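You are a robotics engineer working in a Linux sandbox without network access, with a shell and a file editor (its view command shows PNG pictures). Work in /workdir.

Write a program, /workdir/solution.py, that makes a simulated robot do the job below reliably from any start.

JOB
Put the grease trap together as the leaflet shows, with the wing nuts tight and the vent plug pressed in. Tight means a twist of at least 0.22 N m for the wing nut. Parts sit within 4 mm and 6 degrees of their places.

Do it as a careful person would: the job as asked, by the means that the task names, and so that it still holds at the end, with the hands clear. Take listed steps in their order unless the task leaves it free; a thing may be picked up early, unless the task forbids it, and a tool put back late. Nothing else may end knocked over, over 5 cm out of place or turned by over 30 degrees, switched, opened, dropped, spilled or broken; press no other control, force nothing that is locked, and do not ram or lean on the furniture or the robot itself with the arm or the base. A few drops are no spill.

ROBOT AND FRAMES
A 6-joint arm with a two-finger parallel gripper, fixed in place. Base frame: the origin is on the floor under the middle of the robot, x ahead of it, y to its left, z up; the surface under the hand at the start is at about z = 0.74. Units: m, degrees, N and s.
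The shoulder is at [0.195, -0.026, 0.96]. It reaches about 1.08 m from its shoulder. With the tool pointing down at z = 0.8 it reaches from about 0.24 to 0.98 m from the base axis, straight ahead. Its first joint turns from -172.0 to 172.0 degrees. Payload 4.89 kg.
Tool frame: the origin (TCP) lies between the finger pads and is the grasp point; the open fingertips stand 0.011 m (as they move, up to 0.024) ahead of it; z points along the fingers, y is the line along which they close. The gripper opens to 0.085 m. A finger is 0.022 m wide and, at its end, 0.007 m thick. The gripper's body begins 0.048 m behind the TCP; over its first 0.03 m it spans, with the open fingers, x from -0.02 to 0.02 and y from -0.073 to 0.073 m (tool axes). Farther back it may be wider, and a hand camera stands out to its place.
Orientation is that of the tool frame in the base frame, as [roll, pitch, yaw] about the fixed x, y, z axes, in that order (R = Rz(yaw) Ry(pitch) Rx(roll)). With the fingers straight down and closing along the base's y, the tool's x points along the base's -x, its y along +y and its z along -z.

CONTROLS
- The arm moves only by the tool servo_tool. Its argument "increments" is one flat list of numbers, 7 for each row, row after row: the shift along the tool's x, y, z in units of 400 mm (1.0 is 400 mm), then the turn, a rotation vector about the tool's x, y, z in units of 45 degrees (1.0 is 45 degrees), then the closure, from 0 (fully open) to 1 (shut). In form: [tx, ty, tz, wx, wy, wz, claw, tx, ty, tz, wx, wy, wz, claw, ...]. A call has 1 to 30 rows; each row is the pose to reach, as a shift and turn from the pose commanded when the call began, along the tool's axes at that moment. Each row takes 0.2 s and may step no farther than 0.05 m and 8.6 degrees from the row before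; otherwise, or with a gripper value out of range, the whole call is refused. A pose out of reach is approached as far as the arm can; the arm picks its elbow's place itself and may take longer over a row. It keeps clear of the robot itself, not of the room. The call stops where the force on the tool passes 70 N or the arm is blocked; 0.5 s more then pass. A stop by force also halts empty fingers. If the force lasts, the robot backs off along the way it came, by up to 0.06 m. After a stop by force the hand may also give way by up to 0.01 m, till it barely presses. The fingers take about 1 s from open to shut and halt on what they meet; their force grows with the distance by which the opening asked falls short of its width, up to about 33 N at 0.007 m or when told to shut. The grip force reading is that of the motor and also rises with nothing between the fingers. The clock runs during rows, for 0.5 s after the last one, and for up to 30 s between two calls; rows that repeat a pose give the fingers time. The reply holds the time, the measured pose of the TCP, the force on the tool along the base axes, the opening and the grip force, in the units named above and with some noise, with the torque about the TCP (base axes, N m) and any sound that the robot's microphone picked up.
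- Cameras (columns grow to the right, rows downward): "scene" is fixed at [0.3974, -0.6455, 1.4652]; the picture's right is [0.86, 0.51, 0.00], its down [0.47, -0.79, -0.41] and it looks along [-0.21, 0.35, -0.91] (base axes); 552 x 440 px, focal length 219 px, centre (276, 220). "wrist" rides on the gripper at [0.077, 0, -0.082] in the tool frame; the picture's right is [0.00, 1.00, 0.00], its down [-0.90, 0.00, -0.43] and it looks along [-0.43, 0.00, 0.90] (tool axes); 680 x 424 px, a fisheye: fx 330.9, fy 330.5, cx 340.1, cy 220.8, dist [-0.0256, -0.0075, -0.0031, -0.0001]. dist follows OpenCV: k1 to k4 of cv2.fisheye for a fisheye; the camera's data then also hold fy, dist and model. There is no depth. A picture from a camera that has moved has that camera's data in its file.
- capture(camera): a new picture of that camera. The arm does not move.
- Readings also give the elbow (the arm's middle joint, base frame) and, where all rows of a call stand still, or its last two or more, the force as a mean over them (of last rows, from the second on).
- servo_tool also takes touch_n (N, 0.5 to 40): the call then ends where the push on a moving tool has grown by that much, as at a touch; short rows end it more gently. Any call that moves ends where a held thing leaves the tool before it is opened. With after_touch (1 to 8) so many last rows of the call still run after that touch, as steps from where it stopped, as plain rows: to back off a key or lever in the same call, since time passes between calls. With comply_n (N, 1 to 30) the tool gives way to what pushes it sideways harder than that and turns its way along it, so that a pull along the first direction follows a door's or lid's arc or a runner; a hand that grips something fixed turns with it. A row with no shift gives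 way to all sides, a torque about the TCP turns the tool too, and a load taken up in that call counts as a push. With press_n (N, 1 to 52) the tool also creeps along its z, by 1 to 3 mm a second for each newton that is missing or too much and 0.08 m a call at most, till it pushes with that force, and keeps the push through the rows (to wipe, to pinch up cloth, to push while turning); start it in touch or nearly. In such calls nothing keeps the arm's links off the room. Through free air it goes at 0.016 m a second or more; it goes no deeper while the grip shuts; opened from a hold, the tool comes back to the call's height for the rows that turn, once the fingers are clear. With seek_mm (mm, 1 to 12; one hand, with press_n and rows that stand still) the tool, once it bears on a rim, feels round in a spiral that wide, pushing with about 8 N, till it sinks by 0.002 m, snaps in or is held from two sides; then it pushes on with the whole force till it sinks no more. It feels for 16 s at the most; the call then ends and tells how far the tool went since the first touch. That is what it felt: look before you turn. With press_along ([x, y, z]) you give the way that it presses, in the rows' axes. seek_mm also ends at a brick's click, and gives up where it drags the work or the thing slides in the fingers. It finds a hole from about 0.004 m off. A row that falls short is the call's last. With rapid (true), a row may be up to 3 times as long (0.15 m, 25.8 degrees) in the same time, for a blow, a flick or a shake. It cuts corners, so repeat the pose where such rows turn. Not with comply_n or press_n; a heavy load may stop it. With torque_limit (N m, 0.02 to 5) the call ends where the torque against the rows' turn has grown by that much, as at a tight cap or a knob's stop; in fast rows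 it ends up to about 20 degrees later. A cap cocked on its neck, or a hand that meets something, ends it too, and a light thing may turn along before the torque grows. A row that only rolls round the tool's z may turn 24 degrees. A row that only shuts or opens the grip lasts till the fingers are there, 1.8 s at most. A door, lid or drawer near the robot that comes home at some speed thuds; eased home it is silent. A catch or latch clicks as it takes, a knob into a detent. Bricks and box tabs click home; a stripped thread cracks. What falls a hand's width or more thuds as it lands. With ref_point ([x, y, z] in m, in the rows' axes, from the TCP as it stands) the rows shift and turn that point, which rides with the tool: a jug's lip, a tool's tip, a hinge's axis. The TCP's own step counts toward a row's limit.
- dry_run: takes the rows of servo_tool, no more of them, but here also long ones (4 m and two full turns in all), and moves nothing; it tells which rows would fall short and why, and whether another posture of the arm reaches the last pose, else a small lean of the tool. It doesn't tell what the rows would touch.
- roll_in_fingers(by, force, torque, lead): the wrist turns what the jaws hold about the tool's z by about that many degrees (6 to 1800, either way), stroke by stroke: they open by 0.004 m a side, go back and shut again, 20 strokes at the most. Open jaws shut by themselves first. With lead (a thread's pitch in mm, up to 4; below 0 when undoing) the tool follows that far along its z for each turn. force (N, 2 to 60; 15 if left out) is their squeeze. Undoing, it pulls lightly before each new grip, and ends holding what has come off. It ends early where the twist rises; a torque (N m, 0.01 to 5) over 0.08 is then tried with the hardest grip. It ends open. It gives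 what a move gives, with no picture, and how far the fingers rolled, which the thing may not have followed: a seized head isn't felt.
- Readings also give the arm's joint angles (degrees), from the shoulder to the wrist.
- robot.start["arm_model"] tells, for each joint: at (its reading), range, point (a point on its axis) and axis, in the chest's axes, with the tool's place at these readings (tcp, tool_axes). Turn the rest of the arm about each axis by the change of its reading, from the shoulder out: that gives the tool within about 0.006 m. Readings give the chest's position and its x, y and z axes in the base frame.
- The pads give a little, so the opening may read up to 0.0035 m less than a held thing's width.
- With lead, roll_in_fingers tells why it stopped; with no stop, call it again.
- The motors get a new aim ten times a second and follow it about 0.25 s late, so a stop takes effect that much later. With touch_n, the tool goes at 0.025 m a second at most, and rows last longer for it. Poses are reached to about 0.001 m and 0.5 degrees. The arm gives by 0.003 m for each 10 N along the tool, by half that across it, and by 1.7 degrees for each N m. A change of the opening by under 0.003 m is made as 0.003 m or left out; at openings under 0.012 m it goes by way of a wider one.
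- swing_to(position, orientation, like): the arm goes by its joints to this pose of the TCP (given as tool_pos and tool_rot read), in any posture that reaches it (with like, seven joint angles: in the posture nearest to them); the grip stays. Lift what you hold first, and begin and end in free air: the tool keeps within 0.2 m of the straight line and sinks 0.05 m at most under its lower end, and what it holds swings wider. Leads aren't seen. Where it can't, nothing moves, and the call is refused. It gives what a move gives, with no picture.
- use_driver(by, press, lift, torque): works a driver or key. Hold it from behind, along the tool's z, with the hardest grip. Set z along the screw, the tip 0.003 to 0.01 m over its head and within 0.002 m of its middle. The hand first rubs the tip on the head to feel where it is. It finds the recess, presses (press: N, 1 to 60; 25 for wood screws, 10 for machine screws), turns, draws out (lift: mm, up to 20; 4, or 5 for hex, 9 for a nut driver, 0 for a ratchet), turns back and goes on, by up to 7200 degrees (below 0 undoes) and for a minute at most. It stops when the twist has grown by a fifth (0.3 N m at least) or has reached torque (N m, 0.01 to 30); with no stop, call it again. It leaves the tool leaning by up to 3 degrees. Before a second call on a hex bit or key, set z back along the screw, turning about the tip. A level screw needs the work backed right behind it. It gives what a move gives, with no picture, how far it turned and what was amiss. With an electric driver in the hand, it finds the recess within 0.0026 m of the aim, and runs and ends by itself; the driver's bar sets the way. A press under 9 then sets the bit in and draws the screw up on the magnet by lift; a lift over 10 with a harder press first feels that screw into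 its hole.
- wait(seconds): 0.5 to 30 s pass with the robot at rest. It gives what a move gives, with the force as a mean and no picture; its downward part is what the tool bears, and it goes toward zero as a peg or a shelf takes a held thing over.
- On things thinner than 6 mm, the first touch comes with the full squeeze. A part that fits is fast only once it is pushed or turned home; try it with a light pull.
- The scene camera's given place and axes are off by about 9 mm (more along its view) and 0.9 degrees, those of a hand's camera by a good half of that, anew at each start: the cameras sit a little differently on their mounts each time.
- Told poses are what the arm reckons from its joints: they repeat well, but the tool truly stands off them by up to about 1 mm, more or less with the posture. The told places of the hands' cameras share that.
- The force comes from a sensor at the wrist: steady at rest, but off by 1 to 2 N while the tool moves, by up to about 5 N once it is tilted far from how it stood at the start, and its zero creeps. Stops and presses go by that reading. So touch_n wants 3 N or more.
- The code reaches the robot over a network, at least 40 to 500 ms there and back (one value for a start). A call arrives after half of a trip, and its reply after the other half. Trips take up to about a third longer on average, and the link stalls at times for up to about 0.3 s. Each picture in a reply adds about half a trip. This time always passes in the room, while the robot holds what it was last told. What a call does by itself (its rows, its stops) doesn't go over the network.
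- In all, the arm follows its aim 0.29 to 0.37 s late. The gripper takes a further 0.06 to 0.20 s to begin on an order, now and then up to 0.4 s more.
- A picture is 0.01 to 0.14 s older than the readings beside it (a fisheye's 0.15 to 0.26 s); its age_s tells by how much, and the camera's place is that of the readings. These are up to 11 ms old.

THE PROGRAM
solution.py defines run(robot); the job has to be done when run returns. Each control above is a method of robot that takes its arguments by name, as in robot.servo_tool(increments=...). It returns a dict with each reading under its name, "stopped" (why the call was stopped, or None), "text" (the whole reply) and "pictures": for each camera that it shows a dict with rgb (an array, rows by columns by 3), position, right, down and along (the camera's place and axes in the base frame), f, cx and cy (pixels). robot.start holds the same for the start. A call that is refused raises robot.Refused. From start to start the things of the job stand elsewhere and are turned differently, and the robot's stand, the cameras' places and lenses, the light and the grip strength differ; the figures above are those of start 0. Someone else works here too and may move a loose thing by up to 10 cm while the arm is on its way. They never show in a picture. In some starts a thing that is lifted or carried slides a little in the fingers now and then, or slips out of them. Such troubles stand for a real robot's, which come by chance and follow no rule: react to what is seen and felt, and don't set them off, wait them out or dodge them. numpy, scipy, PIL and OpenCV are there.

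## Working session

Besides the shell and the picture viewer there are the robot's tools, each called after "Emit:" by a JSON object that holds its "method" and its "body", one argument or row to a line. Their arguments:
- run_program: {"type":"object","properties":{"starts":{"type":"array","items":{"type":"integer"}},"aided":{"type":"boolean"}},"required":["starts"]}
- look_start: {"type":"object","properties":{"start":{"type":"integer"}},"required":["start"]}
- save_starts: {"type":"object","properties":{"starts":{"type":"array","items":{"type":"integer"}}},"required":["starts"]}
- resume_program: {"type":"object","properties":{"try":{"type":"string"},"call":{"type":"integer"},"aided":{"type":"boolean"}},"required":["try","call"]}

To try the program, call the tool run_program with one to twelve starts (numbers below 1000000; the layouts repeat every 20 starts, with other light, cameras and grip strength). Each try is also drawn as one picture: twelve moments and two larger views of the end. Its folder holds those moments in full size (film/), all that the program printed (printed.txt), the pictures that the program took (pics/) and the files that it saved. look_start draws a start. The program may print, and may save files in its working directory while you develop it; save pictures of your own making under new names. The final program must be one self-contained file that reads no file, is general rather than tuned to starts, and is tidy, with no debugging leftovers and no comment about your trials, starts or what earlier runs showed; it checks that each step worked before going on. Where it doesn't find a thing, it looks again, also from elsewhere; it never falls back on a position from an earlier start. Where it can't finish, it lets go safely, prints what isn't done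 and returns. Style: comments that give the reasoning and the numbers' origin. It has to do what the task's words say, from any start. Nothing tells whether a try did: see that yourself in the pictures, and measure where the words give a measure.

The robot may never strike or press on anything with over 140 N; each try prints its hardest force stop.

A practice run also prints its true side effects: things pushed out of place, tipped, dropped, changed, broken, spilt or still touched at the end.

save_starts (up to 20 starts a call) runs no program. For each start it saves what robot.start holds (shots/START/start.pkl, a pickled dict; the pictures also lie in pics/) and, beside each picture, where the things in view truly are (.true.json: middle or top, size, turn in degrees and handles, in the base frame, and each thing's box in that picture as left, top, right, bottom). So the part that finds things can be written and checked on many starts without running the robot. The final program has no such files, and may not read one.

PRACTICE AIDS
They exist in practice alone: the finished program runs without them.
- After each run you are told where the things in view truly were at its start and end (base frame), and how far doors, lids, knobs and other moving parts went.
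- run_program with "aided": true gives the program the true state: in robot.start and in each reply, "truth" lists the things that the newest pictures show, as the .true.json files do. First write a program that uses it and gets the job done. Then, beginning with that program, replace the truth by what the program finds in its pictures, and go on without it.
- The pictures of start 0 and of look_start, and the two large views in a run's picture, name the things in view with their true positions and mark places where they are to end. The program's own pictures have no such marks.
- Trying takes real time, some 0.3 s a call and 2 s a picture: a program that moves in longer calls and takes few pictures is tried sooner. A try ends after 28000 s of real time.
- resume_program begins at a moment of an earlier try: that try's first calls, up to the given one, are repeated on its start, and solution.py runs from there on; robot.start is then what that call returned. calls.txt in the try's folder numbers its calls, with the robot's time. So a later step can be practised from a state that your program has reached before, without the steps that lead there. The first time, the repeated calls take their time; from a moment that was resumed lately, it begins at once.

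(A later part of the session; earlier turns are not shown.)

```bash
cd /workdir/dev; cat p2b_search.py p3_things.py p4_arm.py
```

```text
def edge_field(views, grid, z, channel, power):
    """The direction in which a channel rises, as complex numbers on a level grid, averaged over the
    views. Only what truly lies at that level falls on the same cell in all of them. With power 2
    the angle is doubled, which makes a step up and a step down count alike."""
    points = np.dstack([grid, np.full(grid.shape[:2], z)])
    total, count = 0, 0
    for view in views:
        pixels = view.project(points).astype(np.float32)
        image = cv2.GaussianBlur(cv2.remap(view.channel(channel), pixels, None, cv2.INTER_LINEAR), (0, 0), 0.8)
        slope = (cv2.Sobel(image, -1, 1, 0) + 1j * cv2.Sobel(image, -1, 0, 1)) / 8
        seen = view.shows(points[::3, ::3].reshape(-1, 3), 5 * MM).reshape(points[::3, ::3].shape[:2])
        seen = cv2.resize(seen.astype(np.float32), slope.shape, interpolation=cv2.INTER_LINEAR) > 0.99
        total, count = total + seen * (slope / (np.abs(slope) + 2.5)) ** power, count + seen
    return (total / np.maximum(count, min(2, len(views)))).astype(np.complex64)


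def candidates(views, thing, middle, span, most):
    """The upright poses, within span of middle and at its level, whose cues match the views best."""
    size = np.abs(thing.corners[:, :2]).max()
    cell = np.clip(size / 12, 1.5 * MM, 3 * MM)
    n = next_fast_len(int(2 * (span + size) / cell))
    steps = (np.arange(n) - n // 2) * cell
    grid = np.dstack(np.meshgrid(steps, steps)) + middle[:2]
    groups = []
    for edges, channel in thing.cues:
        for z, power in {(p[2], 1 if s else 2) for p, s in zip(edges.points, edges.sign)}:
            part = edges.where((edges.points[:, 2] == z) & ((edges.sign == 0) == (power == 2)))
            outward = (part.along[:, 1] - 1j * part.along[:, 0]) * np.where(part.sign, part.sign, 1)
            field = fft2(edge_field(views, grid, middle[2] + z, channel, power))
            groups.append((field, (part.points[:, 0] + 1j * part.points[:, 1]) / cell, outward, power))
    best, best_yaw = np.full((n, n), -np.inf), np.zeros((n, n))
    for yaw in np.arange(0, max(thing.period, 1), np.degrees(1.5 * cell / size)):
        turned, spectrum = np.exp(1j * np.radians(yaw)), 0
        for field, places, outward, power in groups:
            kernel = np.zeros((n, n), np.complex64)
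            at = np.round(places * turned)
            np.add.at(kernel, (at.imag.astype(int), at.real.astype(int)), (outward * turned) ** power)
            spectrum = spectrum + field * np.conj(fft2(kernel))
        score = ifft2(spectrum).real / sum(len(group[1]) for group in groups)
        best_yaw[score > best] = yaw
        best = np.maximum(best, score)
    best[np.linalg.norm(grid - middle[:2], axis=2) > span] = 0
    found = []
    while len(found) < most and best.max() > 0.15:
        peak = np.unravel_index(best.argmax(), best.shape)
        found.append(upright([*grid[peak], middle[2]], best_yaw[peak]))
        best[np.linalg.norm(grid - grid[peak], axis=2) < max(0.5 * size, 15 * MM)] = 0
    return found


# ----------------------------------------------------------------------------------------------
# The kit. Sizes are in mm, measured on the parts; each frame has z up and its origin on the top face.
# ----------------------------------------------------------------------------------------------

TABLE = 0.740
TRAY = TABLE + 4 * MM


class Thing:
    """solids: its convex pieces. marks: edges of its top side that show in brightness. paint: its
    colour, if its contour shows by that. period: the turn after which it looks the same (0: round).
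    cues: the level outlines to search for, each with its channel."""

    def __init__(self, name, solids, marks=NO_EDGES, paint=None, period=360, cues=None):
        self.name, self.solids, self.marks, self.paint, self.period = name, solids, marks, paint, period
        self.cues = cues or [(marks, "grey")]
        self.corners = np.vstack(solids)
        self.height = -self.corners[:, 2].min()
        self.top = self.corners[:, 2].max()
        self.size = np.abs(self.corners[:, :2]).max()

    def outlines(self, view, pose):
        found = [(self.marks, "grey")] if len(self.marks.points) else []
        if self.paint:
            found.append((silhouette(view.camera.p, pose, self.solids, min(3 * MM, self.size / 10)), self.paint))
        return found


class Part(Thing):
    """A thing that is put in. The fingers close along its y."""

    def handled(self, width, opening, grip_z, rim, slack=16, push=8, stand=None, leeway=(6, 6, 3, 0, 0, 6),
                doubt=0.6, falls=()):
        """width: what the fingers close on; opening: theirs around it; grip_z: the level of the grip.
        rim: the level, in the tank's frame, at which its foot meets the narrowest place. slack: how far
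        from its seat it may seem to be when it is let go. push: the newtons that seat it. stand: its
        origin's height over a tray. leeway: how far off a guess of its pose may be (mm along, degrees
        about its axes). doubt: a fit with less support than this is not the part. falls: the tilts at
        which its shape lets it come to rest once it has tipped over."""
        self.width, self.opening, self.grip_z, self.rim, self.slack = np.array([width, opening, grip_z, rim, slack]) * MM
        self.level = TRAY + (self.height if stand is None else stand * MM)
        self.leeway = (*leeway[:5], leeway[5] if self.period else 0)
        self.push, self.doubt = push, doubt
        self.long = max(self.height, self.size) > 40 * MM
        self.inside, self.fallen = Pose(), [Fallen(self, tilt) for tilt in falls]
        return self

    def grasp(self, pitch=0):
        """The tool's pose in the part's frame."""
        return pinch(UP * self.grip_z, self.width, 0, pitch)

    def tipping(self):
        """The tilt at which it falls over, for a centre of mass at 0.6 of its height."""
        foot = self.corners[self.corners[:, 2] == -self.height]
        return np.degrees(np.arctan2(foot[:, 1].max(), 0.6 * (self.height + self.top)))


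class Fallen(Thing):
    """A part that has tipped over about its x, on a tray or on the table. inside is its pose in this upright frame."""

    def __init__(self, part, tilt):
        self.inside = Pose(R=turn(x=tilt)) * Pose(UP * (part.height - part.top) / 2)
        solids = [self.inside(solid) for solid in part.solids]
        self.step = min(3 * MM, part.size / 10)
        plan = silhouette(0.4 * UP, Pose(), solids, self.step)
        plan = Edges(plan.points * [1, 1, 0], unit(plan.along * [1, 1, 0]), -1 if part.paint else 0)
        super().__init__(part.name, solids, paint=part.paint, cues=[(plan, part.paint or "grey")])
        self.level, self.leeway, self.doubt = (TRAY + TABLE) / 2 + self.height, (6, 6, 3, 6, 0, 10), 0.6

    def outlines(self, view, pose):
        contour = silhouette(view.camera.p, pose, self.solids, self.step)
        return [(contour, self.paint) if self.paint else (Edges(contour.points, contour.along, 0), "grey")]


class Held:
    """A part as the hand camera sees it between the fingers. It can only slide in the pads' plane,
    so of its contour only what runs across that plane is telling."""

    def __init__(self, part):
        self.part = part

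    def outlines(self, view, pose):
        part = self.part
        if part is LID:      # its ends lie outside the picture
            return part.outlines(view, pose)
        contour = silhouette(view.camera.p, pose, part.solids, min(MM, part.width / 8))
        ends = contour.where(np.abs(contour.along[:, 1]) > 0.6)
        return [(ends, part.paint) if part.paint else (Edges(ends.points, ends.along, 0), "grey"), (part.marks, "grey")]


def baffle(colour):
    top_edge = line(np.array([-53.5, 0, 0]) * MM, np.array([53.5, 0, 0]) * MM, 0, 3 * MM)
    part = Part(colour + " baffle", [box((-53.5, 53.5), (-1.5, 1.5), (-95, 0))], NO_EDGES, colour, 180, [(top_edge, colour)])
    return part.handled(3, 20, -14, rim=0, leeway=(6, 6, 1, 2, 0, 6))


def tube(name, head, bore, head_height, shank, height, paint=None):
    rings = circle(0, 0, 0, head, -1) + circle(0, 0, 0, bore, 1)
    cues = [(rings, "grey")] + ([(circle(0, 0, 0, head, -1), paint)] if paint else [])
    return Part(name, [drum(head, (-head_height, 0)), drum(shank, (-height, -head_height))], rings, paint, 0, cues)


def wing(side):
    outline = [(5, -9), (15.5, -5), (18, 6), (14, 10), (6, 0)]
    return np.array([(side * x, y, z) for x, z in outline for y in (-1.8, 1.8)]) * MM


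def at(x, y, z, yaw=0):
    return upright(np.array([x, y, z]) * MM, yaw)


# The tank's origin is in the middle of the gasket's top, 113 mm over the table; x points to the outlet.
TANK_TOP = TABLE + 113 * MM
STUD_TOP, LID_TOP = 19, 3.5
STUDS = [(138, 48), (-138, -48), (138, -48), (-138, 48)]      # crosswise, so that the lid is drawn down evenly
GASKET = rectangle(131, 64, 0, 1)
WALLS = [box((-152, 152), (56 * s, 72 * s), (-113, 0)) for s in (1, -1)]
WALLS += [box((123 * s, 152 * s), (-72, 72), (-113, 0)) for s in (1, -1)]
WALLS += [box((x - 3, x + 3), (y - 3, y + 3), (0, STUD_TOP)) for x, y in STUDS]
HULL = [box((-126, 126), (-59, 59), (-113, 0)), box((-152, 152), (-72, 72), (-4, 0))]      # its body and its flange
TANK = Thing("tank", WALLS, GASKET, period=180, cues=[(GASKET + rectangle(148, 72, 0, 0, 8), "grey")])
# Only the cup's ring, which is off the middle, tells the empty tank's ends apart.
CUP_RING = Thing("cup ring", WALLS, circle(36, 0, -33.5, 29.5, 0, 48) + circle(36, 0, -33.5, 25.5, 0, 48))

BAFFLES = BLUE, YELLOW, GREEN = baffle("blue"), baffle("yellow"), baffle("green")
BASKET = Part("strainer basket", [box((-28, 28), (-28, 28), (-90, 0))],
              rectangle(28, 28, 0, -1) + rectangle(26, 26, 0, 1), None, 90,
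              [(rectangle(29, 29, 0, -1) + rectangle(25, 25, 0, 1), "grey")])
BASKET.handled(56, 70, -8, rim=-55, doubt=0.7)
CUP = tube("skimming cup", 27.5, 21.3, 20, 23.5, 65, "orange").handled(55, 70, -7, rim=-30, falls=[85])
INLET = tube("inlet pipe", 18, 10.6, 24, 13.5, 54).handled(35, 50, -10, rim=-30, doubt=0.7, falls=[90])
OUTLET = tube("outlet pipe", 18, 10.6, 24, 13.5, 84).handled(35, 50, -10, rim=-30, doubt=0.7, falls=[86])

# The lid's origin is in the middle of its plate; x points to the vent. It may lie aslant on its tray's rails.
VENT = Thing("vent", [drum(11.5, (0, 8))], circle(85, 0, 8, 7.1, 1, 24))
PLATE = rectangle(148, 72, 0, 0, 6)
LID = Part("lid", [box((-148, 148), (-72, 72), (-3, 0)), box((-43, 43), (-8, 8), (20, 31))],
           sum((circle(x, y, 0, 4.1, 1, 10) for x, y in STUDS), PLATE), None, 180, [(PLATE + rectangle(43, 8, 29, 1), "grey")])
LID.handled(16, 35, 19, rim=STUD_TOP, slack=4, stand=9, leeway=(6, 6, 5, 4, 4, 4), doubt=0.4)

ON_LID = TANK_TOP + LID_TOP * MM

# A nut's origin is on top of its hub, with x along the wings, which rise 10 mm above it. Held by the
# hub, it stays in line with the tool, and once the hub slips the pads drive the wings.
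NUT = Part("wing nut", [drum(6.5, (-11, 0), 16), wing(1), wing(-1)], circle(0, 0, 0, 3.3, 1, 14), "brass", 180,
           [(rectangle(18, 3, 0, -1, 2) + circle(0, 0, 0, 6.5, -1, 16), "brass")])
NUT.handled(13, 30, 0, rim=STUD_TOP, slack=3.5, stand=10, leeway=(5, 5, 3, 0, 0, 15), doubt=0.46, falls=[90, 117, 140])
PITCH, THREAD = 1 * MM, 7 * MM      # the thread's lead, and the nut's way on it down to the lid
WINGS = 46 * MM                     # the opening at which the fingers swing past the wings
PLUG = Part("vent plug", [drum(12, (-14, 0)), drum(6.5, (-24, -14))], NO_EDGES, "red", 0, [(circle(0, 0, 0, 12, -1), "red")])
PLUG.handled(24, 44, -2, rim=STUD_TOP, slack=3, push=28, stand=26, falls=[60, 90, 180])      # push fits take 24 N at most

# The leaflet's steps 2 to 8, with each part's seat in the tank's frame. Within a step the nearer
# part on the tray comes first. A nut's seat is where it rests on the start of the thread.
STEPS = [(YELLOW, at(-3, 0, -8.5, 90)), (GREEN, at(75, 0, -8.5, 90)), (BLUE, at(-75, 0, -8.5, 90)),
         (BASKET, at(-39, 0, -13.5)), (CUP, at(36, 0, -13)), (OUTLET, at(102, 0, -9.5)), (INLET, at(-102, 0, -9.5)),
         (LID, at(0, 0, LID_TOP)), *[(NUT, at(x, y, 21)) for x, y in STUDS], (PLUG, at(85, 0, 26))]


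# ----------------------------------------------------------------------------------------------
# Moving
# ----------------------------------------------------------------------------------------------

TOUCH = 5      # newtons; the sensor is off by up to 2 while the tool moves


class Trouble(Exception):
    """A step didn't work."""


class Missing(Trouble):
    """A thing isn't to be seen anywhere."""


class Astray(Trouble):
    """A part that was let go doesn't sit right. pose is where it is, if that is known."""

    def __init__(self, why, pose):
        super().__init__(why)
        self.pose = pose


def spread(mm, degrees):
    """The covariance of a pose's shift and turn."""
    return np.diag(np.r_[np.broadcast_to(mm, 3) * MM, np.radians([degrees] * 3)] ** 2)


class Arm:
    """Moves the tool to poses in the base frame and keeps the latest readings."""

    def __init__(self, robot):
        self.robot, self.mount = robot, np.zeros(6)
        self.note(robot.start)
        self.lens = self.pose.inverse() * View(robot.start["pictures"]["wrist"]).told
        # Rows count from the commanded pose. That isn't told, so it is estimated; doubt is its covariance.
        self.aim, self.doubt = self.pose, spread(0.5, 0.2)
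        self.claw = float(np.clip(1 - self.opening / FULL_OPENING, 0, 1))

    def note(self, reply):
        self.reply = reply
        self.pose = Pose(reply["tool_pos"], turn(*reply["tool_rot"]))
        self.opening = reply["gripper_width"]
        self.force, self.twist = np.array(reply.get("mean force", reply["ft_force"])), reply["moment"][2]

    def send(self, poses, claws=None, **options):
        """Runs through the poses, 30 rows a call. Returns why it stopped early, or None."""
        claws = claws or [self.claw] * len(poses)
        for first in range(0, len(poses), 30):
            start, rows = self.aim, []
            for pose, self.claw in zip(poses[first:first + 30], claws[first:]):
                step = start.inverse() * pose
                rows += [*step.p / 0.4, *np.degrees(spin_of(step.R)) / 45, self.claw]
            self.note(self.robot.servo_tool(increments=[float(v) for v in rows], **options))
            stopped = self.reply["stopped"]
            if "seek_mm" in options or (stopped and "row's line" not in self.reply["text"]):
                # The command is reset to where the tool was at the stop, which it may have left since.
                self.aim, self.doubt = self.pose, spread(3, 3)
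            elif stopped or "press_n" in options:
                pose = min(poses, key=lambda row: abs(row.p[2] - self.pose.p[2])) if stopped else pose
                self.aim, self.doubt = pose.at_height(self.pose.p[2]), self.doubt + spread((0.5, 0.5, 3), 0)
            else:
                self.aim = pose
            lever = np.eye(6)      # an error in the turn becomes one in place as the tool travels
            lever[:3, 3:] = np.cross(np.eye(3), self.aim.p - start.p).T
            self.doubt = lever @ self.doubt @ lever.T
            if stopped:
                return stopped
        if not options and len(poses) > 1 and poses[-1] is poses[-2]:
            self.learn()
        return None

    def learn(self):
        """A Kalman step: at rest the tool stands within about 0.6 mm and 0.3 degrees of the command."""
        gain = self.doubt @ np.linalg.inv(self.doubt + spread(0.6, 0.3))
        fix = gain @ np.r_[self.pose.p - self.aim.p, spin_of(self.pose.R @ self.aim.R.T)]
        self.aim = Pose(self.aim.p + fix[:3], spin(fix[3:]) @ self.aim.R)
        self.doubt = self.doubt - gain @ self.doubt

    def path(self, goals, step=0.04, start=None):
        """Rows along straight lines through the goals, with a half step at both ends of each leg."""
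        start = start or self.aim
        poses = [start]
        for goal in goals:
            shift, rotation = goal.p - start.p, spin_of(goal.R @ start.R.T)
            count = int(np.ceil(max(np.linalg.norm(shift) / step, np.degrees(np.linalg.norm(rotation)) / 8) - 1e-6))
            shares = np.r_[(np.arange(count) + 0.5) / count, 1] if count > 1 else [1] * count
            for share in shares:
                pose = within_reach(Pose(start.p + share * shift, spin(share * rotation) @ start.R))
                if np.linalg.norm(pose.p - poses[-1].p) > 0.049:
                    poses.append(Pose((pose.p + poses[-1].p) / 2, pose.R))
                poses.append(pose)
            start = goal
        return poses[1:] or poses

    def run(self, poses, claws=None):
        """Through free air, where any stop is a trouble."""
        stopped = self.send(poses, claws)
        if stopped:
            raise Trouble(f"the arm was stopped: {stopped}")

    def move(self, *goals, step=0.04):
        poses = self.path(goals, step)
        self.run(poses + poses[-1:] * 2)

    def travel(self, goal, height, opening=None):
        """Up to the height, across and down to the goal. The hand turns in the sense that doesn't take
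        the last joint past its stop, and the fingers move to the opening only up there, in free air."""
        start = self.aim
        (_, heading, angle), (_, end_heading, end_angle) = posture(start), posture(goal)
        yaw, end_yaw = hand_yaw(start.R), hand_yaw(goal.R)
        sweep = angle - end_angle + wrap(end_heading - heading)
        sweep += wrap(end_yaw - yaw - sweep)
        lean, end_lean = turn(z=-yaw) @ start.R, turn(z=-end_yaw) @ goal.R
        a, b = start.at_height(max(start.p[2], height)), goal.at_height(max(goal.p[2], height))
        legs = int(abs(sweep) // 120) + 1
        way = [Pose(a.p + s * (b.p - a.p), turn(z=yaw + s * sweep) @ spin(s * spin_of(end_lean @ lean.T)) @ lean)
               for s in np.arange(1, legs + 1) / legs]
        over = self.path([a, *way])
        down = self.path([goal], start=over[-1])
        claw = self.claw if opening is None else 1 - opening / FULL_OPENING
        self.run(over + over[-1:] + down + down[-1:] * 2, [self.claw] * len(over) + [claw] * (len(down) + 3))

    def descend(self, goal, step=3 * MM):
        """Straight down to the goal; says whether it ended early, at a touch. The stop comes 0.3 s
        late and the arm gives 0.3 mm a newton, so at 3 mm a row the force peaks near 20 N."""
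        return self.send(self.path([goal], step, goal.at_height(self.aim.p[2])), touch_n=TOUCH) is not None

    def lower(self, to, step=3 * MM):
        return self.descend(self.aim.at_height(to), step)

    def press(self, force, rows=8, **options):
        self.send([self.aim] * rows, press_n=force, press_along=[float(v) for v in -UP @ self.aim.R], **options)

    def grip(self, opening):
        self.send([self.aim] * 2, [1 - opening / FULL_OPENING] * 2)

    def settle(self, goal, point=(0, 0, 0)):
        """Goes to the goal and trims the command till a point that rides with the tool is where the
        goal puts it. The joints stick a little, so misses under 0.6 mm can't be trimmed away."""
        self.move(goal)
        for _ in range(2):
            miss, twist = goal(point) - self.pose(point), spin_of(goal.R @ self.pose.R.T)
            askew = np.linalg.norm(twist) > np.radians(0.5)
            if np.linalg.norm(miss[:2]) < 0.6 * MM and not askew:
                break
            R = spin(0.6 * twist * askew) @ self.aim.R
            self.move(Pose(self.aim(point) + 0.7 * miss - R @ point, R))

    def look(self, camera="wrist"):
        return self.view(self.robot.capture(camera=camera), camera)

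    def view(self, reply, camera):
        picture = reply["pictures"][camera]
        if camera != "wrist":
            return View(picture)
        self.pose = View(picture).told * self.lens.inverse()      # the tool may have crept since its last reading
        return View(picture, self.mount, self.pose, self.opening)
```

```bash
cd /workdir/dev; cat p5_find.py
```

```text
# ----------------------------------------------------------------------------------------------
# Finding things
# ----------------------------------------------------------------------------------------------

ROUGH, FINE = (8, 5, 3, 2), (4, 3, 2)      # search widths in pixels, round by round
CLEAR = 0.93                               # at this height the empty hand passes over the finished trap
MOVED = 0.13                               # how far around its last place a thing is looked for first


def apart(a, b):
    return np.linalg.norm(a.p[:2] - b.p[:2])


def best_of(fits):
    return max(fits, key=lambda fit: fit.support, default=None)


def facing(views, pose, mark, lead=0.45):
    """The pose or its half turn, whichever shows the mark with that much more support; None if neither does."""
    poses = pose, pose.turned(180)
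    a, b = (fit_edges(views, mark, p, (1.5, 1.5, 1.5, 0, 0, 0), (3, 2)).support for p in poses)
    _say('facing', mark.name, round(a, 2), round(b, 2))  #DBG
    return poses[int(b > a)] if abs(a - b) > lead else None


def matches(views, shapes, middle, span, most=4, floor=TRAY):
    """The poses within span of middle in which the views show a part in one of its shapes, best first."""
    # The contour of what lies on its side isn't level, so two views may blur it where each alone doesn't.
    searches = [(shape, views) for shape in shapes] + [(shape, [view]) for shape in shapes[1:] for view in views[:2 * (len(views) > 1)]]
    fits = [(fit_edges(views, shape, pose, shape.leeway, FINE), shape) for shape, seen in searches
            for pose in candidates(seen, shape, np.r_[middle[:2], floor - TRAY + shape.level], span, most)]
    _say('matches', shapes[0].name, [(_ps(f.pose * s.inside), round(f.support, 2), f.count) for f, s in fits if f.support > 0.4])  #DBG
    found = []
    for fit, shape in sorted(fits, key=lambda pair: -pair[0].support):
        pose = fit.pose * shape.inside
        if fit.support > shape.doubt and fit.count > 20 and all(apart(pose, other) > 20 * MM for other in found):
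            found.append(pose)
    return found


def baffle_in_hand(view, part, guess, standing=False):
    """A held baffle shows edge-on, as a strip down the picture from the near bottom corner to the far top one.
    Their rows tell its slide and its swing. If a finger hides the far one, it is taken to hang straight.
    One that stands on the tray can only be off along its length."""
    corners = np.array([(-53.5, 0, -95), (53.5, 0, 0), (-53.5, 0, 0)]) * MM
    columns, rows = view.project(view.tool(guess(corners))).astype(int).T
    band = view.channel(part.paint)[:, columns.min() - 30:columns.max() + 31]
    strip = band[:, 22:-22].max(1) - np.median(band, 1)
    middle = rows[2] + 40      # on the top edge, ahead of the fingers
    shown = strip > 0.22 * np.median(strip[middle - 20:middle + 20])
    first = middle - np.argmin(shown[middle::-1])
    last = np.flatnonzero(shown[:rows[1] + 12]).max(initial=0)
    slope, ends = np.gradient(strip), []
    for row, sign in (first, 1), (last, -1):
        near = np.arange(max(row - 4, 0), min(row + 5, len(strip)))
        ends.append(np.average(near, weights=np.maximum(sign * slope[near], 1e-6) ** 2))
    seen = np.array([abs(first - rows[0]) < 45, rows[1] - last < 35 and not standing])

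    def moved(x):
        return guess * (Pose([x[0] * MM, 0, 0]) if standing else Pose([0, 0, -x[0] * MM], turn(y=x[1])))

    def misses(x):
        return np.r_[(view.project(view.tool(moved(x)(corners[:2])))[:, 1] - ends) * seen, 0.01 * x[0], 0.5 * x[1]]

    return moved(least_squares(misses, [0.0, 0.0], bounds=(-25, 25)).x)


def gasket_in(view, middle, span):
    """The tank as a single view of an uncorrected camera shows it, which leaves its height in doubt."""
    return best_of(fit_edges([view], TANK, pose, (10, 10, 15, 0, 0, 3), ROUGH) for rise in (-18, -9, 0, 9, 18)
                   for pose in candidates([view], TANK, np.r_[middle[:2], TANK_TOP + rise * MM], span, 1))


class Bench:
    """Knows where the tank and the loose parts are, and looks for them."""

    def __init__(self, arm):
        self.arm = arm
        self.tank = None
        self.landmark = TANK, Pose()      # what the tank is followed by, and where that is in its frame
        self.fitted = []                  # (part, seat) of what is in the tank
        self.places = {}                  # part: where loose ones were last seen
        self.spare = None                 # a spot on which a part may be set down

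    def look_at(self, target, distance, yaw, pitch):
        self.arm.travel(viewpoint(target, distance, yaw, pitch), CLEAR, FULL_OPENING)
        return self.arm.look()

    def heading(self):
        return np.degrees(np.arctan2(*(self.tank.p - SHOULDER)[1::-1]))

    def outward(self, yaw):
        """The yaw or its opposite, whichever keeps the hand camera on the robot's side."""
        return self.heading() + wrap(yaw - self.heading(), 180)

    def from_above(self):
        return viewpoint(self.tank.p + turn(z=self.heading()) @ [0.06, 0, 0], 0.36, self.heading(), -15)

    def look_over(self, ahead, left, across):
        """A view of the bench at a place relative to the tank. The fingers hide the picture's far part,
        so the camera aims 80 mm beyond the middle of what it is to show."""
        yaw = self.heading() + across
        middle = self.tank.p + turn(z=self.heading()) @ [ahead, left, -0.07]
        return self.look_at(middle + turn(z=yaw) @ [0.08, 0, 0], 0.42, yaw, -5)

    def find_tank(self):
        """Looks in the latest pictures, then all round from higher up, and confirms each sighting from
        above. The hand only turns on the spot for that, since nothing is known yet about the walls."""
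        arm = self.arm
        views = [arm.view(arm.robot.start, camera) for camera in ("scene", "wrist")]
        for angle in (0, 80, 160, -80, -160, None):
            fit = best_of(fit for view in views for pose in candidates([view], TANK, np.array([0.4, 0, TANK_TOP]), 0.8, 2)
                          if (fit := fit_edges([view], TANK, pose, (10, 10, 15, 0, 0, 3), (3, 2, 2))).count > 140)
            _say('tank?', fit and (_ps(fit.pose), round(fit.support, 2), fit.count))  #DBG
            if fit and fit.support > 0.87:
                self.tank = fit.pose.at_height(TANK_TOP)
                arm.travel(self.from_above(), CLEAR, FULL_OPENING)
                view = arm.look()
                fit = gasket_in(view, self.tank.p, MOVED)
                _say('tank above', fit and (_ps(fit.pose), round(fit.support, 2), fit.count))  #DBG
                if fit and fit.support > 0.75:
                    self.tank = fit.pose.at_height(TANK_TOP)
                    return view
            if angle is not None:
                high = Pose([*arm.aim.p[:2], 1.15], hand_rotation(posture(arm.aim)[1] - angle, 10))
                arm.travel(high, 1.15, FULL_OPENING)
                views = [arm.look("scene"), arm.look()]
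        raise Trouble("the tank wasn't found")

    def survey(self):
        """Takes an overview and corrects the hand camera's mount on the tank: views from opposite
        sides, near and far, only agree on the gasket's place once the mount is right."""
        mount = self.arm.mount
        for _ in range(3):
            mount[:] = 0
            views = [self.find_tank(), self.look_over(0.03, 0.3, 0), self.look_over(0.03, 0.3, 90)]
            yaw = self.outward(self.tank.yaw) + 90
            near = [self.look_at(self.tank.p, 0.2, yaw + half, -22) for half in (0, 180)]
            views += near + [self.look_over(0.03, -0.3, -90), self.look_over(0.03, -0.3, 0)]
            a, b = (gasket_in(view, self.tank.p, MOVED) for view in near)
            if not (a and b):
                continue
            # The mount's error shifts the two opposite views oppositely, so their mean is a good first guess.
            tank = a.pose.shifted((b.pose.p - a.pose.p) / 2).at_height(TANK_TOP)
            mount[:3] = (tank.p - a.pose.p) @ near[0].camera.R
            for seen in near, views:
                fit = fit_edges(seen, TANK, tank, (10, 10, 0.1, 0, 0, 3), (8, 6, 4, 3, 2), calibrate=True)
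                tank = fit.pose.at_height(TANK_TOP)
            _say('tank', _ps(fit.pose), round(fit.support, 2), fit.count, list(mount.round(5)))  #DBG
            self.tank = facing(near, tank, CUP_RING, 0.12)
            if fit.support > 0.9 and self.tank:
                return self.note_places(views)
        raise Trouble("the tank couldn't be measured")

    def note_places(self, views):
        parts = [part for part, _ in STEPS]
        for part in dict(STEPS):
            poses = matches(views, [part], self.tank.p, 0.62, 12 if part is NUT else 4)
            self.places[part] = [pose for pose in poses if not self.over_tank(pose.p)][:parts.count(part)]
        # The basket goes in early and leaves a level spot on its tray, with room all round.
        self.spare = self.place_of(BASKET).at_height(TRAY).p

    def follow_tank(self, view, overview):
        """Brings the tank's pose up to date; says whether the view left no doubt. From near by, a tank
        that was pushed along its length still fits its long edges and one that wasn't may seem to fit
        elsewhere, so only an overview may tell a new place."""
        thing, offset = self.landmark
        expected = self.tank * offset
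        fit = fit_edges([view], thing, expected, (2, 2, 0, 0, 0, 0.5), FINE)
        other = best_of(fit_edges([view], thing, pose, (6, 6, 0, 0, 0, 3), FINE)
                        for pose in candidates([view], thing, expected.p, MOVED, 2))
        _say('follow', overview, _ps(expected.inverse() * fit.pose), round(fit.support, 2), fit.count, other and (_ps(expected.inverse() * other.pose), round(other.support, 2), other.count))  #DBG
        if other and other.count > 50 and other.support > max(fit.support + 0.08, 0.7) and apart(other.pose, fit.pose) > 2 * MM:
            if not overview:
                return False
            fit = other
        elif fit.count < 40 or fit.support < 0.5:
            return False
        elif overview and apart(fit.pose, expected) < 3 * MM:      # less than a view from so far can be off
            return True
        pose = upright(fit.pose.p, expected.yaw + wrap(fit.pose.yaw - expected.yaw, 180))
        self.tank = pose * offset.inverse()
        return True

    def over_tank(self, point, margin=0.0):
        return gap(point[None], self.tank, TANK.corners + UP) < margin

    def under_flange(self, point):
        """Whether fingers at the point would be there, in part."""
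        return point[2] < TANK_TOP and self.over_tank(point, 25 * MM)

    def hides(self, view, point):
        back = self.tank.inverse()
        return blocked(back(view.camera.p), back(point[None]), HULL, 0)[0]

    def look_for(self, place, distance, yaw):
        """A slanting view of a loose part. Its sight line passes the level of the tank's rim 50 mm to
        the side; if the rim is there, the camera looks straight down or, failing that, from elsewhere."""
        ways = [(yaw, 0, 0.05), (yaw, -25, 0)] + [(yaw + k, 0, 0.05) for k in sorted(range(-150, 181, 30), key=abs)]
        free = [way for way in ways if not self.over_tank(place.p - turn(z=way[0]) @ [way[2], 0, 0], 0.02)]
        return self.look_at(place.p, distance, *(free if free and place.p[2] < TANK_TOP else ways)[0][:2])

    def loose(self, views, part, middle, span):
        """Where such a part stands or lies beside the tank or else on its lid, best match first."""
        shapes = [part, *part.fallen]
        found = [pose for pose in matches(views, shapes, middle, span) if not all(self.hides(view, pose.p) for view in views)]
        if found or LID not in dict(self.fitted):
            return found
        taken = [self.tank * seat for other, seat in self.fitted if other is part]
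        return [pose for pose in matches(views, shapes, middle, span, 8, ON_LID + MM)
                if self.over_tank(pose.p) and all(apart(pose, seat) > 15 * MM for seat in taken)]

    def sight(self, views, part, place):
        """Looks for the part that was at the place, and notes where it is now. None if it doesn't show."""
        self.forget(part, place)
        found = self.loose(views, part, place.p, MOVED)
        if part is LID:
            found = [pose for pose in (facing(views, pose, VENT) for pose in found) if pose]
        if not found:
            return None
        place = min(found, key=lambda pose: apart(pose, place)) if part is NUT else found[0]
        self.forget(part, place)
        self.places[part].insert(0, place)
        return place

    def place_of(self, part):
        """Where such a part was last seen. If nowhere, the bench is searched side by side, each from two directions."""
        for ahead, left in (0.03, 0.3), (0.03, -0.3), (-0.15, 0.12), (-0.15, -0.12), (0.1, 0):
            if not self.places[part]:
                views = [self.look_over(ahead, left, across) for across in (0, np.copysign(90, left))]
                self.places[part] = self.loose(views, part, self.tank.p + turn(z=self.heading()) @ [ahead, left, 0], 0.3)[:1]
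        if not self.places[part]:
            raise Missing(f"no {part.name} was found")
        return self.places[part][0]

    def forget(self, part, pose):
        self.places[part] = [place for place in self.places[part] if apart(place, pose) > 20 * MM]

    def obstacles(self, near, but=None):
        """The tank and the parts within 0.2 m of near, as (pose, corners), less what is at the place but."""
        things = [(part, self.tank * seat) for part, seat in self.fitted]
        things += [(part, pose) for part, poses in self.places.items() for pose in poses
                   if but is None or apart(pose, but) > 12 * MM]
        things = [(TANK, self.tank)] + [(part, pose) for part, pose in things if gap(near[None], pose, part.corners) < 0.2]
        return [(pose, solid) for thing, pose in things for solid in thing.solids]
```

```bash
cd /workdir/dev; sed -n 1,250p p6_job.py
```

```text
# ----------------------------------------------------------------------------------------------
# The job
# ----------------------------------------------------------------------------------------------

CARRY = 0.905      # the height of a carried part's foot: 15 mm over the lid's handle on the tank
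LEANING = 1.0      # the height at which a hand that leans far over passes everything with its camera
TIGHT = 0.32       # N m: half as much again as is asked, for the thread's friction and the sensor's error
TRIES = 8


def room(hand, points, obstacles):
    """The least gap from the hand, given by its points, and the wrist to the obstacles."""
    points, joints = hand(points), wrist_joints(hand)[0]
    gaps = [min(gap(points, *obstacle), gap(joints, *obstacle) - WRIST_GIRTH) for obstacle in obstacles]
    return min(*gaps, joints[:, 2].min() - WRIST_GIRTH - TRAY)


def awkward(hand, points, obstacles, wrist=0):
    """A cost for working at this pose: for lack of room or reach, and for the last joint's way from wrist."""
    stretch, heading, angle = posture(hand.raised(0.03))
    free = room(hand, points, obstacles) / MM
    # The leaflet and the wall stand behind the kit. So the camera is best kept on the robot's
    # side, and the hand shouldn't lean outward by more than 20 degrees.
    camera_out, _, fingers_out = turn(z=heading)[:, 0] @ hand.R
    return (0.3 * max(0, 15 - free) + 3 * max(0, 5 - free) + 3 * max(0, camera_out) + 100 * max(0, -fingers_out - 0.35)
            + 10 * max(0, stretch - STRETCH) / MM + 0.02 * abs(angle - wrist) + 20 * max(0, abs(angle) - WRIST_RANGE + 4))


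def upright_pitch(lay):
    """The hand's pitch at which a part that lies so in the tool frame stands upright."""
    return np.degrees(np.arctan2(-lay.R[0, 2], -lay.R[2, 2]))


def rolled(start, degrees, sink=0.0, rate=24):
    """Rows that roll the tool about its z, which tightens for positive degrees, and sink it along z."""
    count = int(np.ceil(abs(degrees) / rate))
    return [start * Pose([0, 0, sink * k / count], turn(z=degrees * k / count)) for k in range(1, count + 1)]


class Job:
    def __init__(self, robot):
        self.arm = Arm(robot)
        self.bench = Bench(self.arm)
        self.part = None           # what is in the hand
        self.held = None           # its pose in the tool frame
        self.bias = None           # from its pose as the hand camera shows it to the true one
        self.match = 0.0           # the support of its fit in the hand when it was gripped
        self.origin = None         # where it was taken from
        self.turned = 0.0          # how far the latest nut has been turned
        self.barred = []           # poses that the hand didn't get down to

    def cost(self, hand, points, obstacles):
        """How awkward a grip at this pose is. The trays' pegs and clips are only known by touch."""
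        return awkward(hand, points, obstacles) + 30 * sum(
            apart(hand, other) < 20 * MM and np.linalg.norm(spin_of(hand.R @ other.R.T)) < np.radians(25) for other in self.barred)

    def plan(self, part, pose, seat):
        """The least awkward way to take the part and put it in: its pose and its seat, each turned
        to suit the hand, and the grasp. The hand leans only where reach or room call for it."""
        points, seat_pose = hand_points(part.opening), self.bench.tank * seat
        loose, fixed = self.bench.obstacles(pose.p, but=pose), self.bench.obstacles(seat_pose.p)
        ways = []
        for pitch in 0, 10, -10, -20, -30:
            # In the tank there is room for the fingers only along the seat's y. A nut may go on
            # any way round, best with the wrist wound back for a long first turn.
            step, wrist = (30, -150) if part is NUT else (180, 0)
            put = {j: awkward(seat_pose.turned(j) * part.grasp(pitch), points, fixed, wrist) for j in range(0, 360, step)}
            for k in range(0, 360, part.period or 15):
                j = k if part is LID else min(put, key=put.get)
                grasp = part.grasp(pitch)
                cost = self.cost(pose.turned(k) * grasp, points, loose) + put[j] + 0.3 * abs(pitch)
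                ways.append((cost, pose.turned(k), grasp, seat.turned(j)))
        best = min(ways, key=lambda way: way[0])
        _say('plan', part.name, 'cost %.1f' % best[0], 'tilt %.0f' % (180 - best[2].tilt), 'j6 %.0f' % wrist_angle(best[1] * best[2]))  #DBG
        return best[1:]

    def hover(self, part, pose, seat):
        """Brings the open fingers to 15 mm over the part; returns the plan."""
        pose, grasp, seat = self.plan(part, pose, seat)
        self.arm.travel((pose * grasp).raised(part.top - part.grip_z + 22 * MM), CLEAR, part.opening)
        return pose, grasp, seat

    def approach(self, part, seat):
        """Brings the open fingers over the part. It is measured from two views at right angles, the
        second from just over it; they agree only if it hasn't been moved in between."""
        arm, bench = self.arm, self.bench
        for attempt in range(TRIES):
            place = bench.place_of(part)
            pose, grasp, _ = self.plan(part, upright(place.p, place.yaw), seat)
            far = bench.look_for(place, 1.07 - place.p[2], bench.outward(pose.yaw + 90))
            seen = bench.sight([far], part, place)
            if attempt or not seen or self.lies_badly(part, seen, seat):      # one view may mistake how it lies
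                side = bench.look_for(seen or place, 1.02 - place.p[2], bench.outward(pose.yaw))
                seen = bench.sight([far, side], part, seen or place)
                if seen and self.lies_badly(part, seen, seat):
                    self.set_aside(part, seen)
                    continue
            if not seen:
                continue
            pose, grasp, turned_seat = self.hover(part, seen, seat)
            near = arm.look()
            pose = fit_edges([far, near], part, pose, part.leeway, ROUGH).pose
            _c = fit_edges([near], part, pose, (0,) * 6, (2,)); _say('near', _ps(seen), _ps(pose), 0, 0, round(_c.support, 2), _c.count); _truth(part, pose)  #DBG
            # The lid's long edges would fit anywhere along them, so it is known by its vent.
            if facing([near], pose, VENT) if part is LID else fit_edges([near], part, pose, (0,) * 6, (2,)).support > 0.8 * part.doubt:
                return pose, grasp, turned_seat
        raise Trouble(f"the {part.name} couldn't be made out from near by")

    def lies_badly(self, part, place, seat):
        """Whether the part has tipped over, or is a small one that leaves the hand no room for its proper grip."""
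        if part.long or place.tilt > 45:
            return place.tilt > 45
        pose, grasp, _ = self.plan(part, place, seat)
        return room(pose * grasp, hand_points(part.opening), self.bench.obstacles(pose.p, but=pose)) < 4 * MM

    def stances(self, part, pose, point, floor, yaws):
        """The ways for the hand to have the part's widest side at the point, as (cost, yaw, pitch, pose), best first."""
        points, obstacles = hand_points(2 * part.size + 16 * MM), self.bench.obstacles(point, but=pose)
        bulk = points[points[:, 2] < -10 * MM] if self.bench.under_flange(point) else points      # the fingertips fit under it
        found = []
        for yaw, pitch in product(yaws, range(-60, 61, 10)):
            hand = pinch(point, 2 * part.size, yaw, pitch)
            lift = max(0, floor + 3 * MM - hand(points)[:, 2].min())      # the fingers grow as they shut
            cost = self.cost(hand.raised(lift), bulk, obstacles) + 0.1 * (lift / MM) ** 2 + 0.1 * abs(pitch)
            found.append((cost, yaw, pitch, hand.raised(lift)))
        return sorted(found, key=lambda way: way[0])

    def plan_aside(self, part, pose):
        """The least awkward way to take a part that lies badly and to set it on the spare spot: the
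        hand's pose for the first and its rotation for the second. To stand a part up, the hand leans one
        way and then the other. With no room for that, the part is first laid down in a better direction,
        and a small one may be fetched there by any side."""
        spare, fallen = self.bench.spare, pose.tilt > 45
        floor = ON_LID if pose.p[2] > TANK_TOP else np.clip(pose(part.corners)[:, 2].min(), TABLE, TRAY)
        takes = self.stances(part, pose, pose(UP * part.grip_z), floor, pose.yaw + np.arange(90, 450, 180 if fallen else 15))
        puts = self.stances(part, pose, spare + UP * (part.height + part.grip_z), TRAY, range(0, 360, 30))
        best_yaw = next(yaw for _, yaw, pitch, _ in puts if pitch == -50)
        ways = []
        for cost, _, _, hand in takes:
            stands = upright_pitch(hand.inverse() * pose)
            ways += [(cost + more + 15 * ((stands - lean) / part.tipping()) ** 4, hand, down.R) for more, _, lean, down in puts]
            if fallen and abs(stands - 90) < 35:
                ways.append((cost + 60 + 0.1 * abs(stands - 90), hand, hand_rotation(best_yaw, stands - 90)))
        if not part.long and apart(pose, Pose(spare)) > 30 * MM:
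            cost, _, pitch, hand = self.stances(part, pose, pose(UP * (part.top - part.height) / 2), floor, range(0, 360, 15))[0]
            ways.append((cost + 80, hand, hand_rotation(best_yaw, pitch)))
        best = min(ways, key=lambda way: way[0])
        _say('aside', 'cost %.1f' % best[0], 'any' * (best is ways[-1]), _ps(pose), _ps(best[1]), _ps(Pose(R=best[2])), 'tilt after %.0f' % (Pose(R=best[2]) * best[1].inverse() * pose).tilt); _truth(part, pose)  #DBG
        return best[1:]

    def set_aside(self, part, pose):
        """Takes the part as it lies and sets it down on the spare spot, to be taken anew from there."""
        arm, bench = self.arm, self.bench
        opening = 2 * part.size + 16 * MM
        hand, R = self.plan_aside(part, pose)
        # To get under the flange, the leaning hand comes down farther back, and leaves that way.
        entry = hand.shifted(-hand.R[:, 2] * [60 * MM, 60 * MM, 0] * bench.under_flange(pose.p)).raised(30 * MM)
        arm.travel(entry.at_height(LEANING), LEANING, opening)
        if arm.descend(entry):
            self.barred.append(hand)
            raise Trouble(f"the hand has no room over the {part.name}")
        self.shut_on(part, hand, opening, 10 * MM)      # it may lie between the tray's clips
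        bench.forget(part, pose)
        held = arm.pose.inverse() * pose
        corners = Pose(R=R)(held(part.corners))
        down = Pose(bench.spare - [*corners.mean(0)[:2], corners[:, 2].min()], R)
        bench.places[part].insert(0, down * held)
        arm.move(arm.aim.at_height(entry.p[2]), entry, step=5 * MM)
        arm.travel(down.at_height(LEANING), LEANING)
        arm.descend(down.raised(-5 * MM))
        arm.grip(opening)
        arm.move(arm.aim.at_height(LEANING))

    def shut_on(self, part, hand, opening, short):
        """From over the part: down to the hand's pose, or at most short of it, and shut."""
        arm = self.arm
        arm.move(hand.at_height(arm.aim.p[2]))
        if arm.descend(hand) and arm.pose.p[2] > hand.p[2] + short:
            self.barred.append(hand)
            raise Trouble(f"the fingers met something on the way down to the {part.name}")
        arm.grip(0)
        if arm.opening < 0.5 * part.width:
            arm.grip(opening)
            raise Trouble(f"the fingers missed the {part.name}")

    def holding(self, part):
        """The pads give, so the opening reads up to 3.5 mm short of the width."""
        return max(0.5 * part.width, part.width - 4 * MM) < self.arm.opening < part.width + 3 * MM

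    def check_hold(self):
        if not self.holding(self.part):
            raise Trouble(f"the {self.part.name} slipped out")

    def take(self, part, pose, grasp):
        arm = self.arm
        self.shut_on(part, pose * grasp, part.opening, 3 * MM)
        if not self.holding(part):
            arm.grip(part.opening)
            raise Trouble(f"the {part.name} sits badly between the fingers")
        self.part, self.turned = part, 0.0
        if not self.bench.over_tank(pose.p):
            self.origin = pose
        self.bench.forget(part, pose)
        self.lift(pose, arm.look())

    def lift(self, pose, view):
        """Notes how the part that was gripped at the pose lies in the hand, and draws it gently out of its holder."""
        arm = self.arm
        # The pads centre the part and square it up; only in their own plane does it stay as it lay.
        lay = arm.pose.inverse() * pose
        self.held = Pose(lay.p * [1, 0, 1], turn(y=upright_pitch(lay)) @ FINGERS_DOWN)
        self.match = 0.0
        self.bias = self.in_hand(view, self.held).inverse() * self.held
        _say('gripped', _ps(self.bias), round(self.match, 2)); _truth(self.part, arm.pose * self.held)  #DBG
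        arm.move(arm.aim.raised(20 * MM), step=5 * MM)

    def regrip(self, grasp):
        """Squares up a baffle that may have slid or swung: it is stood on the tray, midway between two pairs
        of clips, and gripped anew. It stays between the fingers all the while, so it can't fall over."""
        arm = self.arm
        spot = upright(self.origin([0, 30 * MM, 0]), self.bench.outward(self.origin.yaw))
        hand = spot * grasp
        arm.travel(hand.raised(50 * MM), CARRY + 0.15)
        arm.lower(hand.p[2] - 10 * MM)
        self.check_hold()
        arm.press(15)      # enough to turn it between the pads till its whole foot bears
        _say('stood', _ps(hand.inverse() * arm.pose))  #DBG
        arm.grip(9 * MM)
        arm.lower(hand.p[2])
        arm.grip(0)
        self.check_hold()
        view = arm.look()
        seen = view.tool * baffle_in_hand(view, self.part, view.tool.inverse() * spot, standing=True)
        self.lift(seen, view)

    def in_hand(self, view, guess):
        """The held part's pose in the tool frame, as the view shows it. Its weight draws it down between
        the pads, and it may swing there; in a short part that neither shows nor matters."""
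        part = self.part
        if part in BAFFLES:
            return baffle_in_hand(view, part, guess)
        view = view.behind(finger_boxes(part.width + 4 * MM))      # the camera sees into the gap between the pads

        def fit_from(down, swing):
            pose = view.tool * guess * Pose([0, 0, -down], turn(y=swing))
            return fit_edges([view], Held(part), pose, (0, 0.5, 4, 0, 3 * part.long, 0), (6, 4, 3, 2))

        # The fit at the moment of gripping tells how well the model can match.
```

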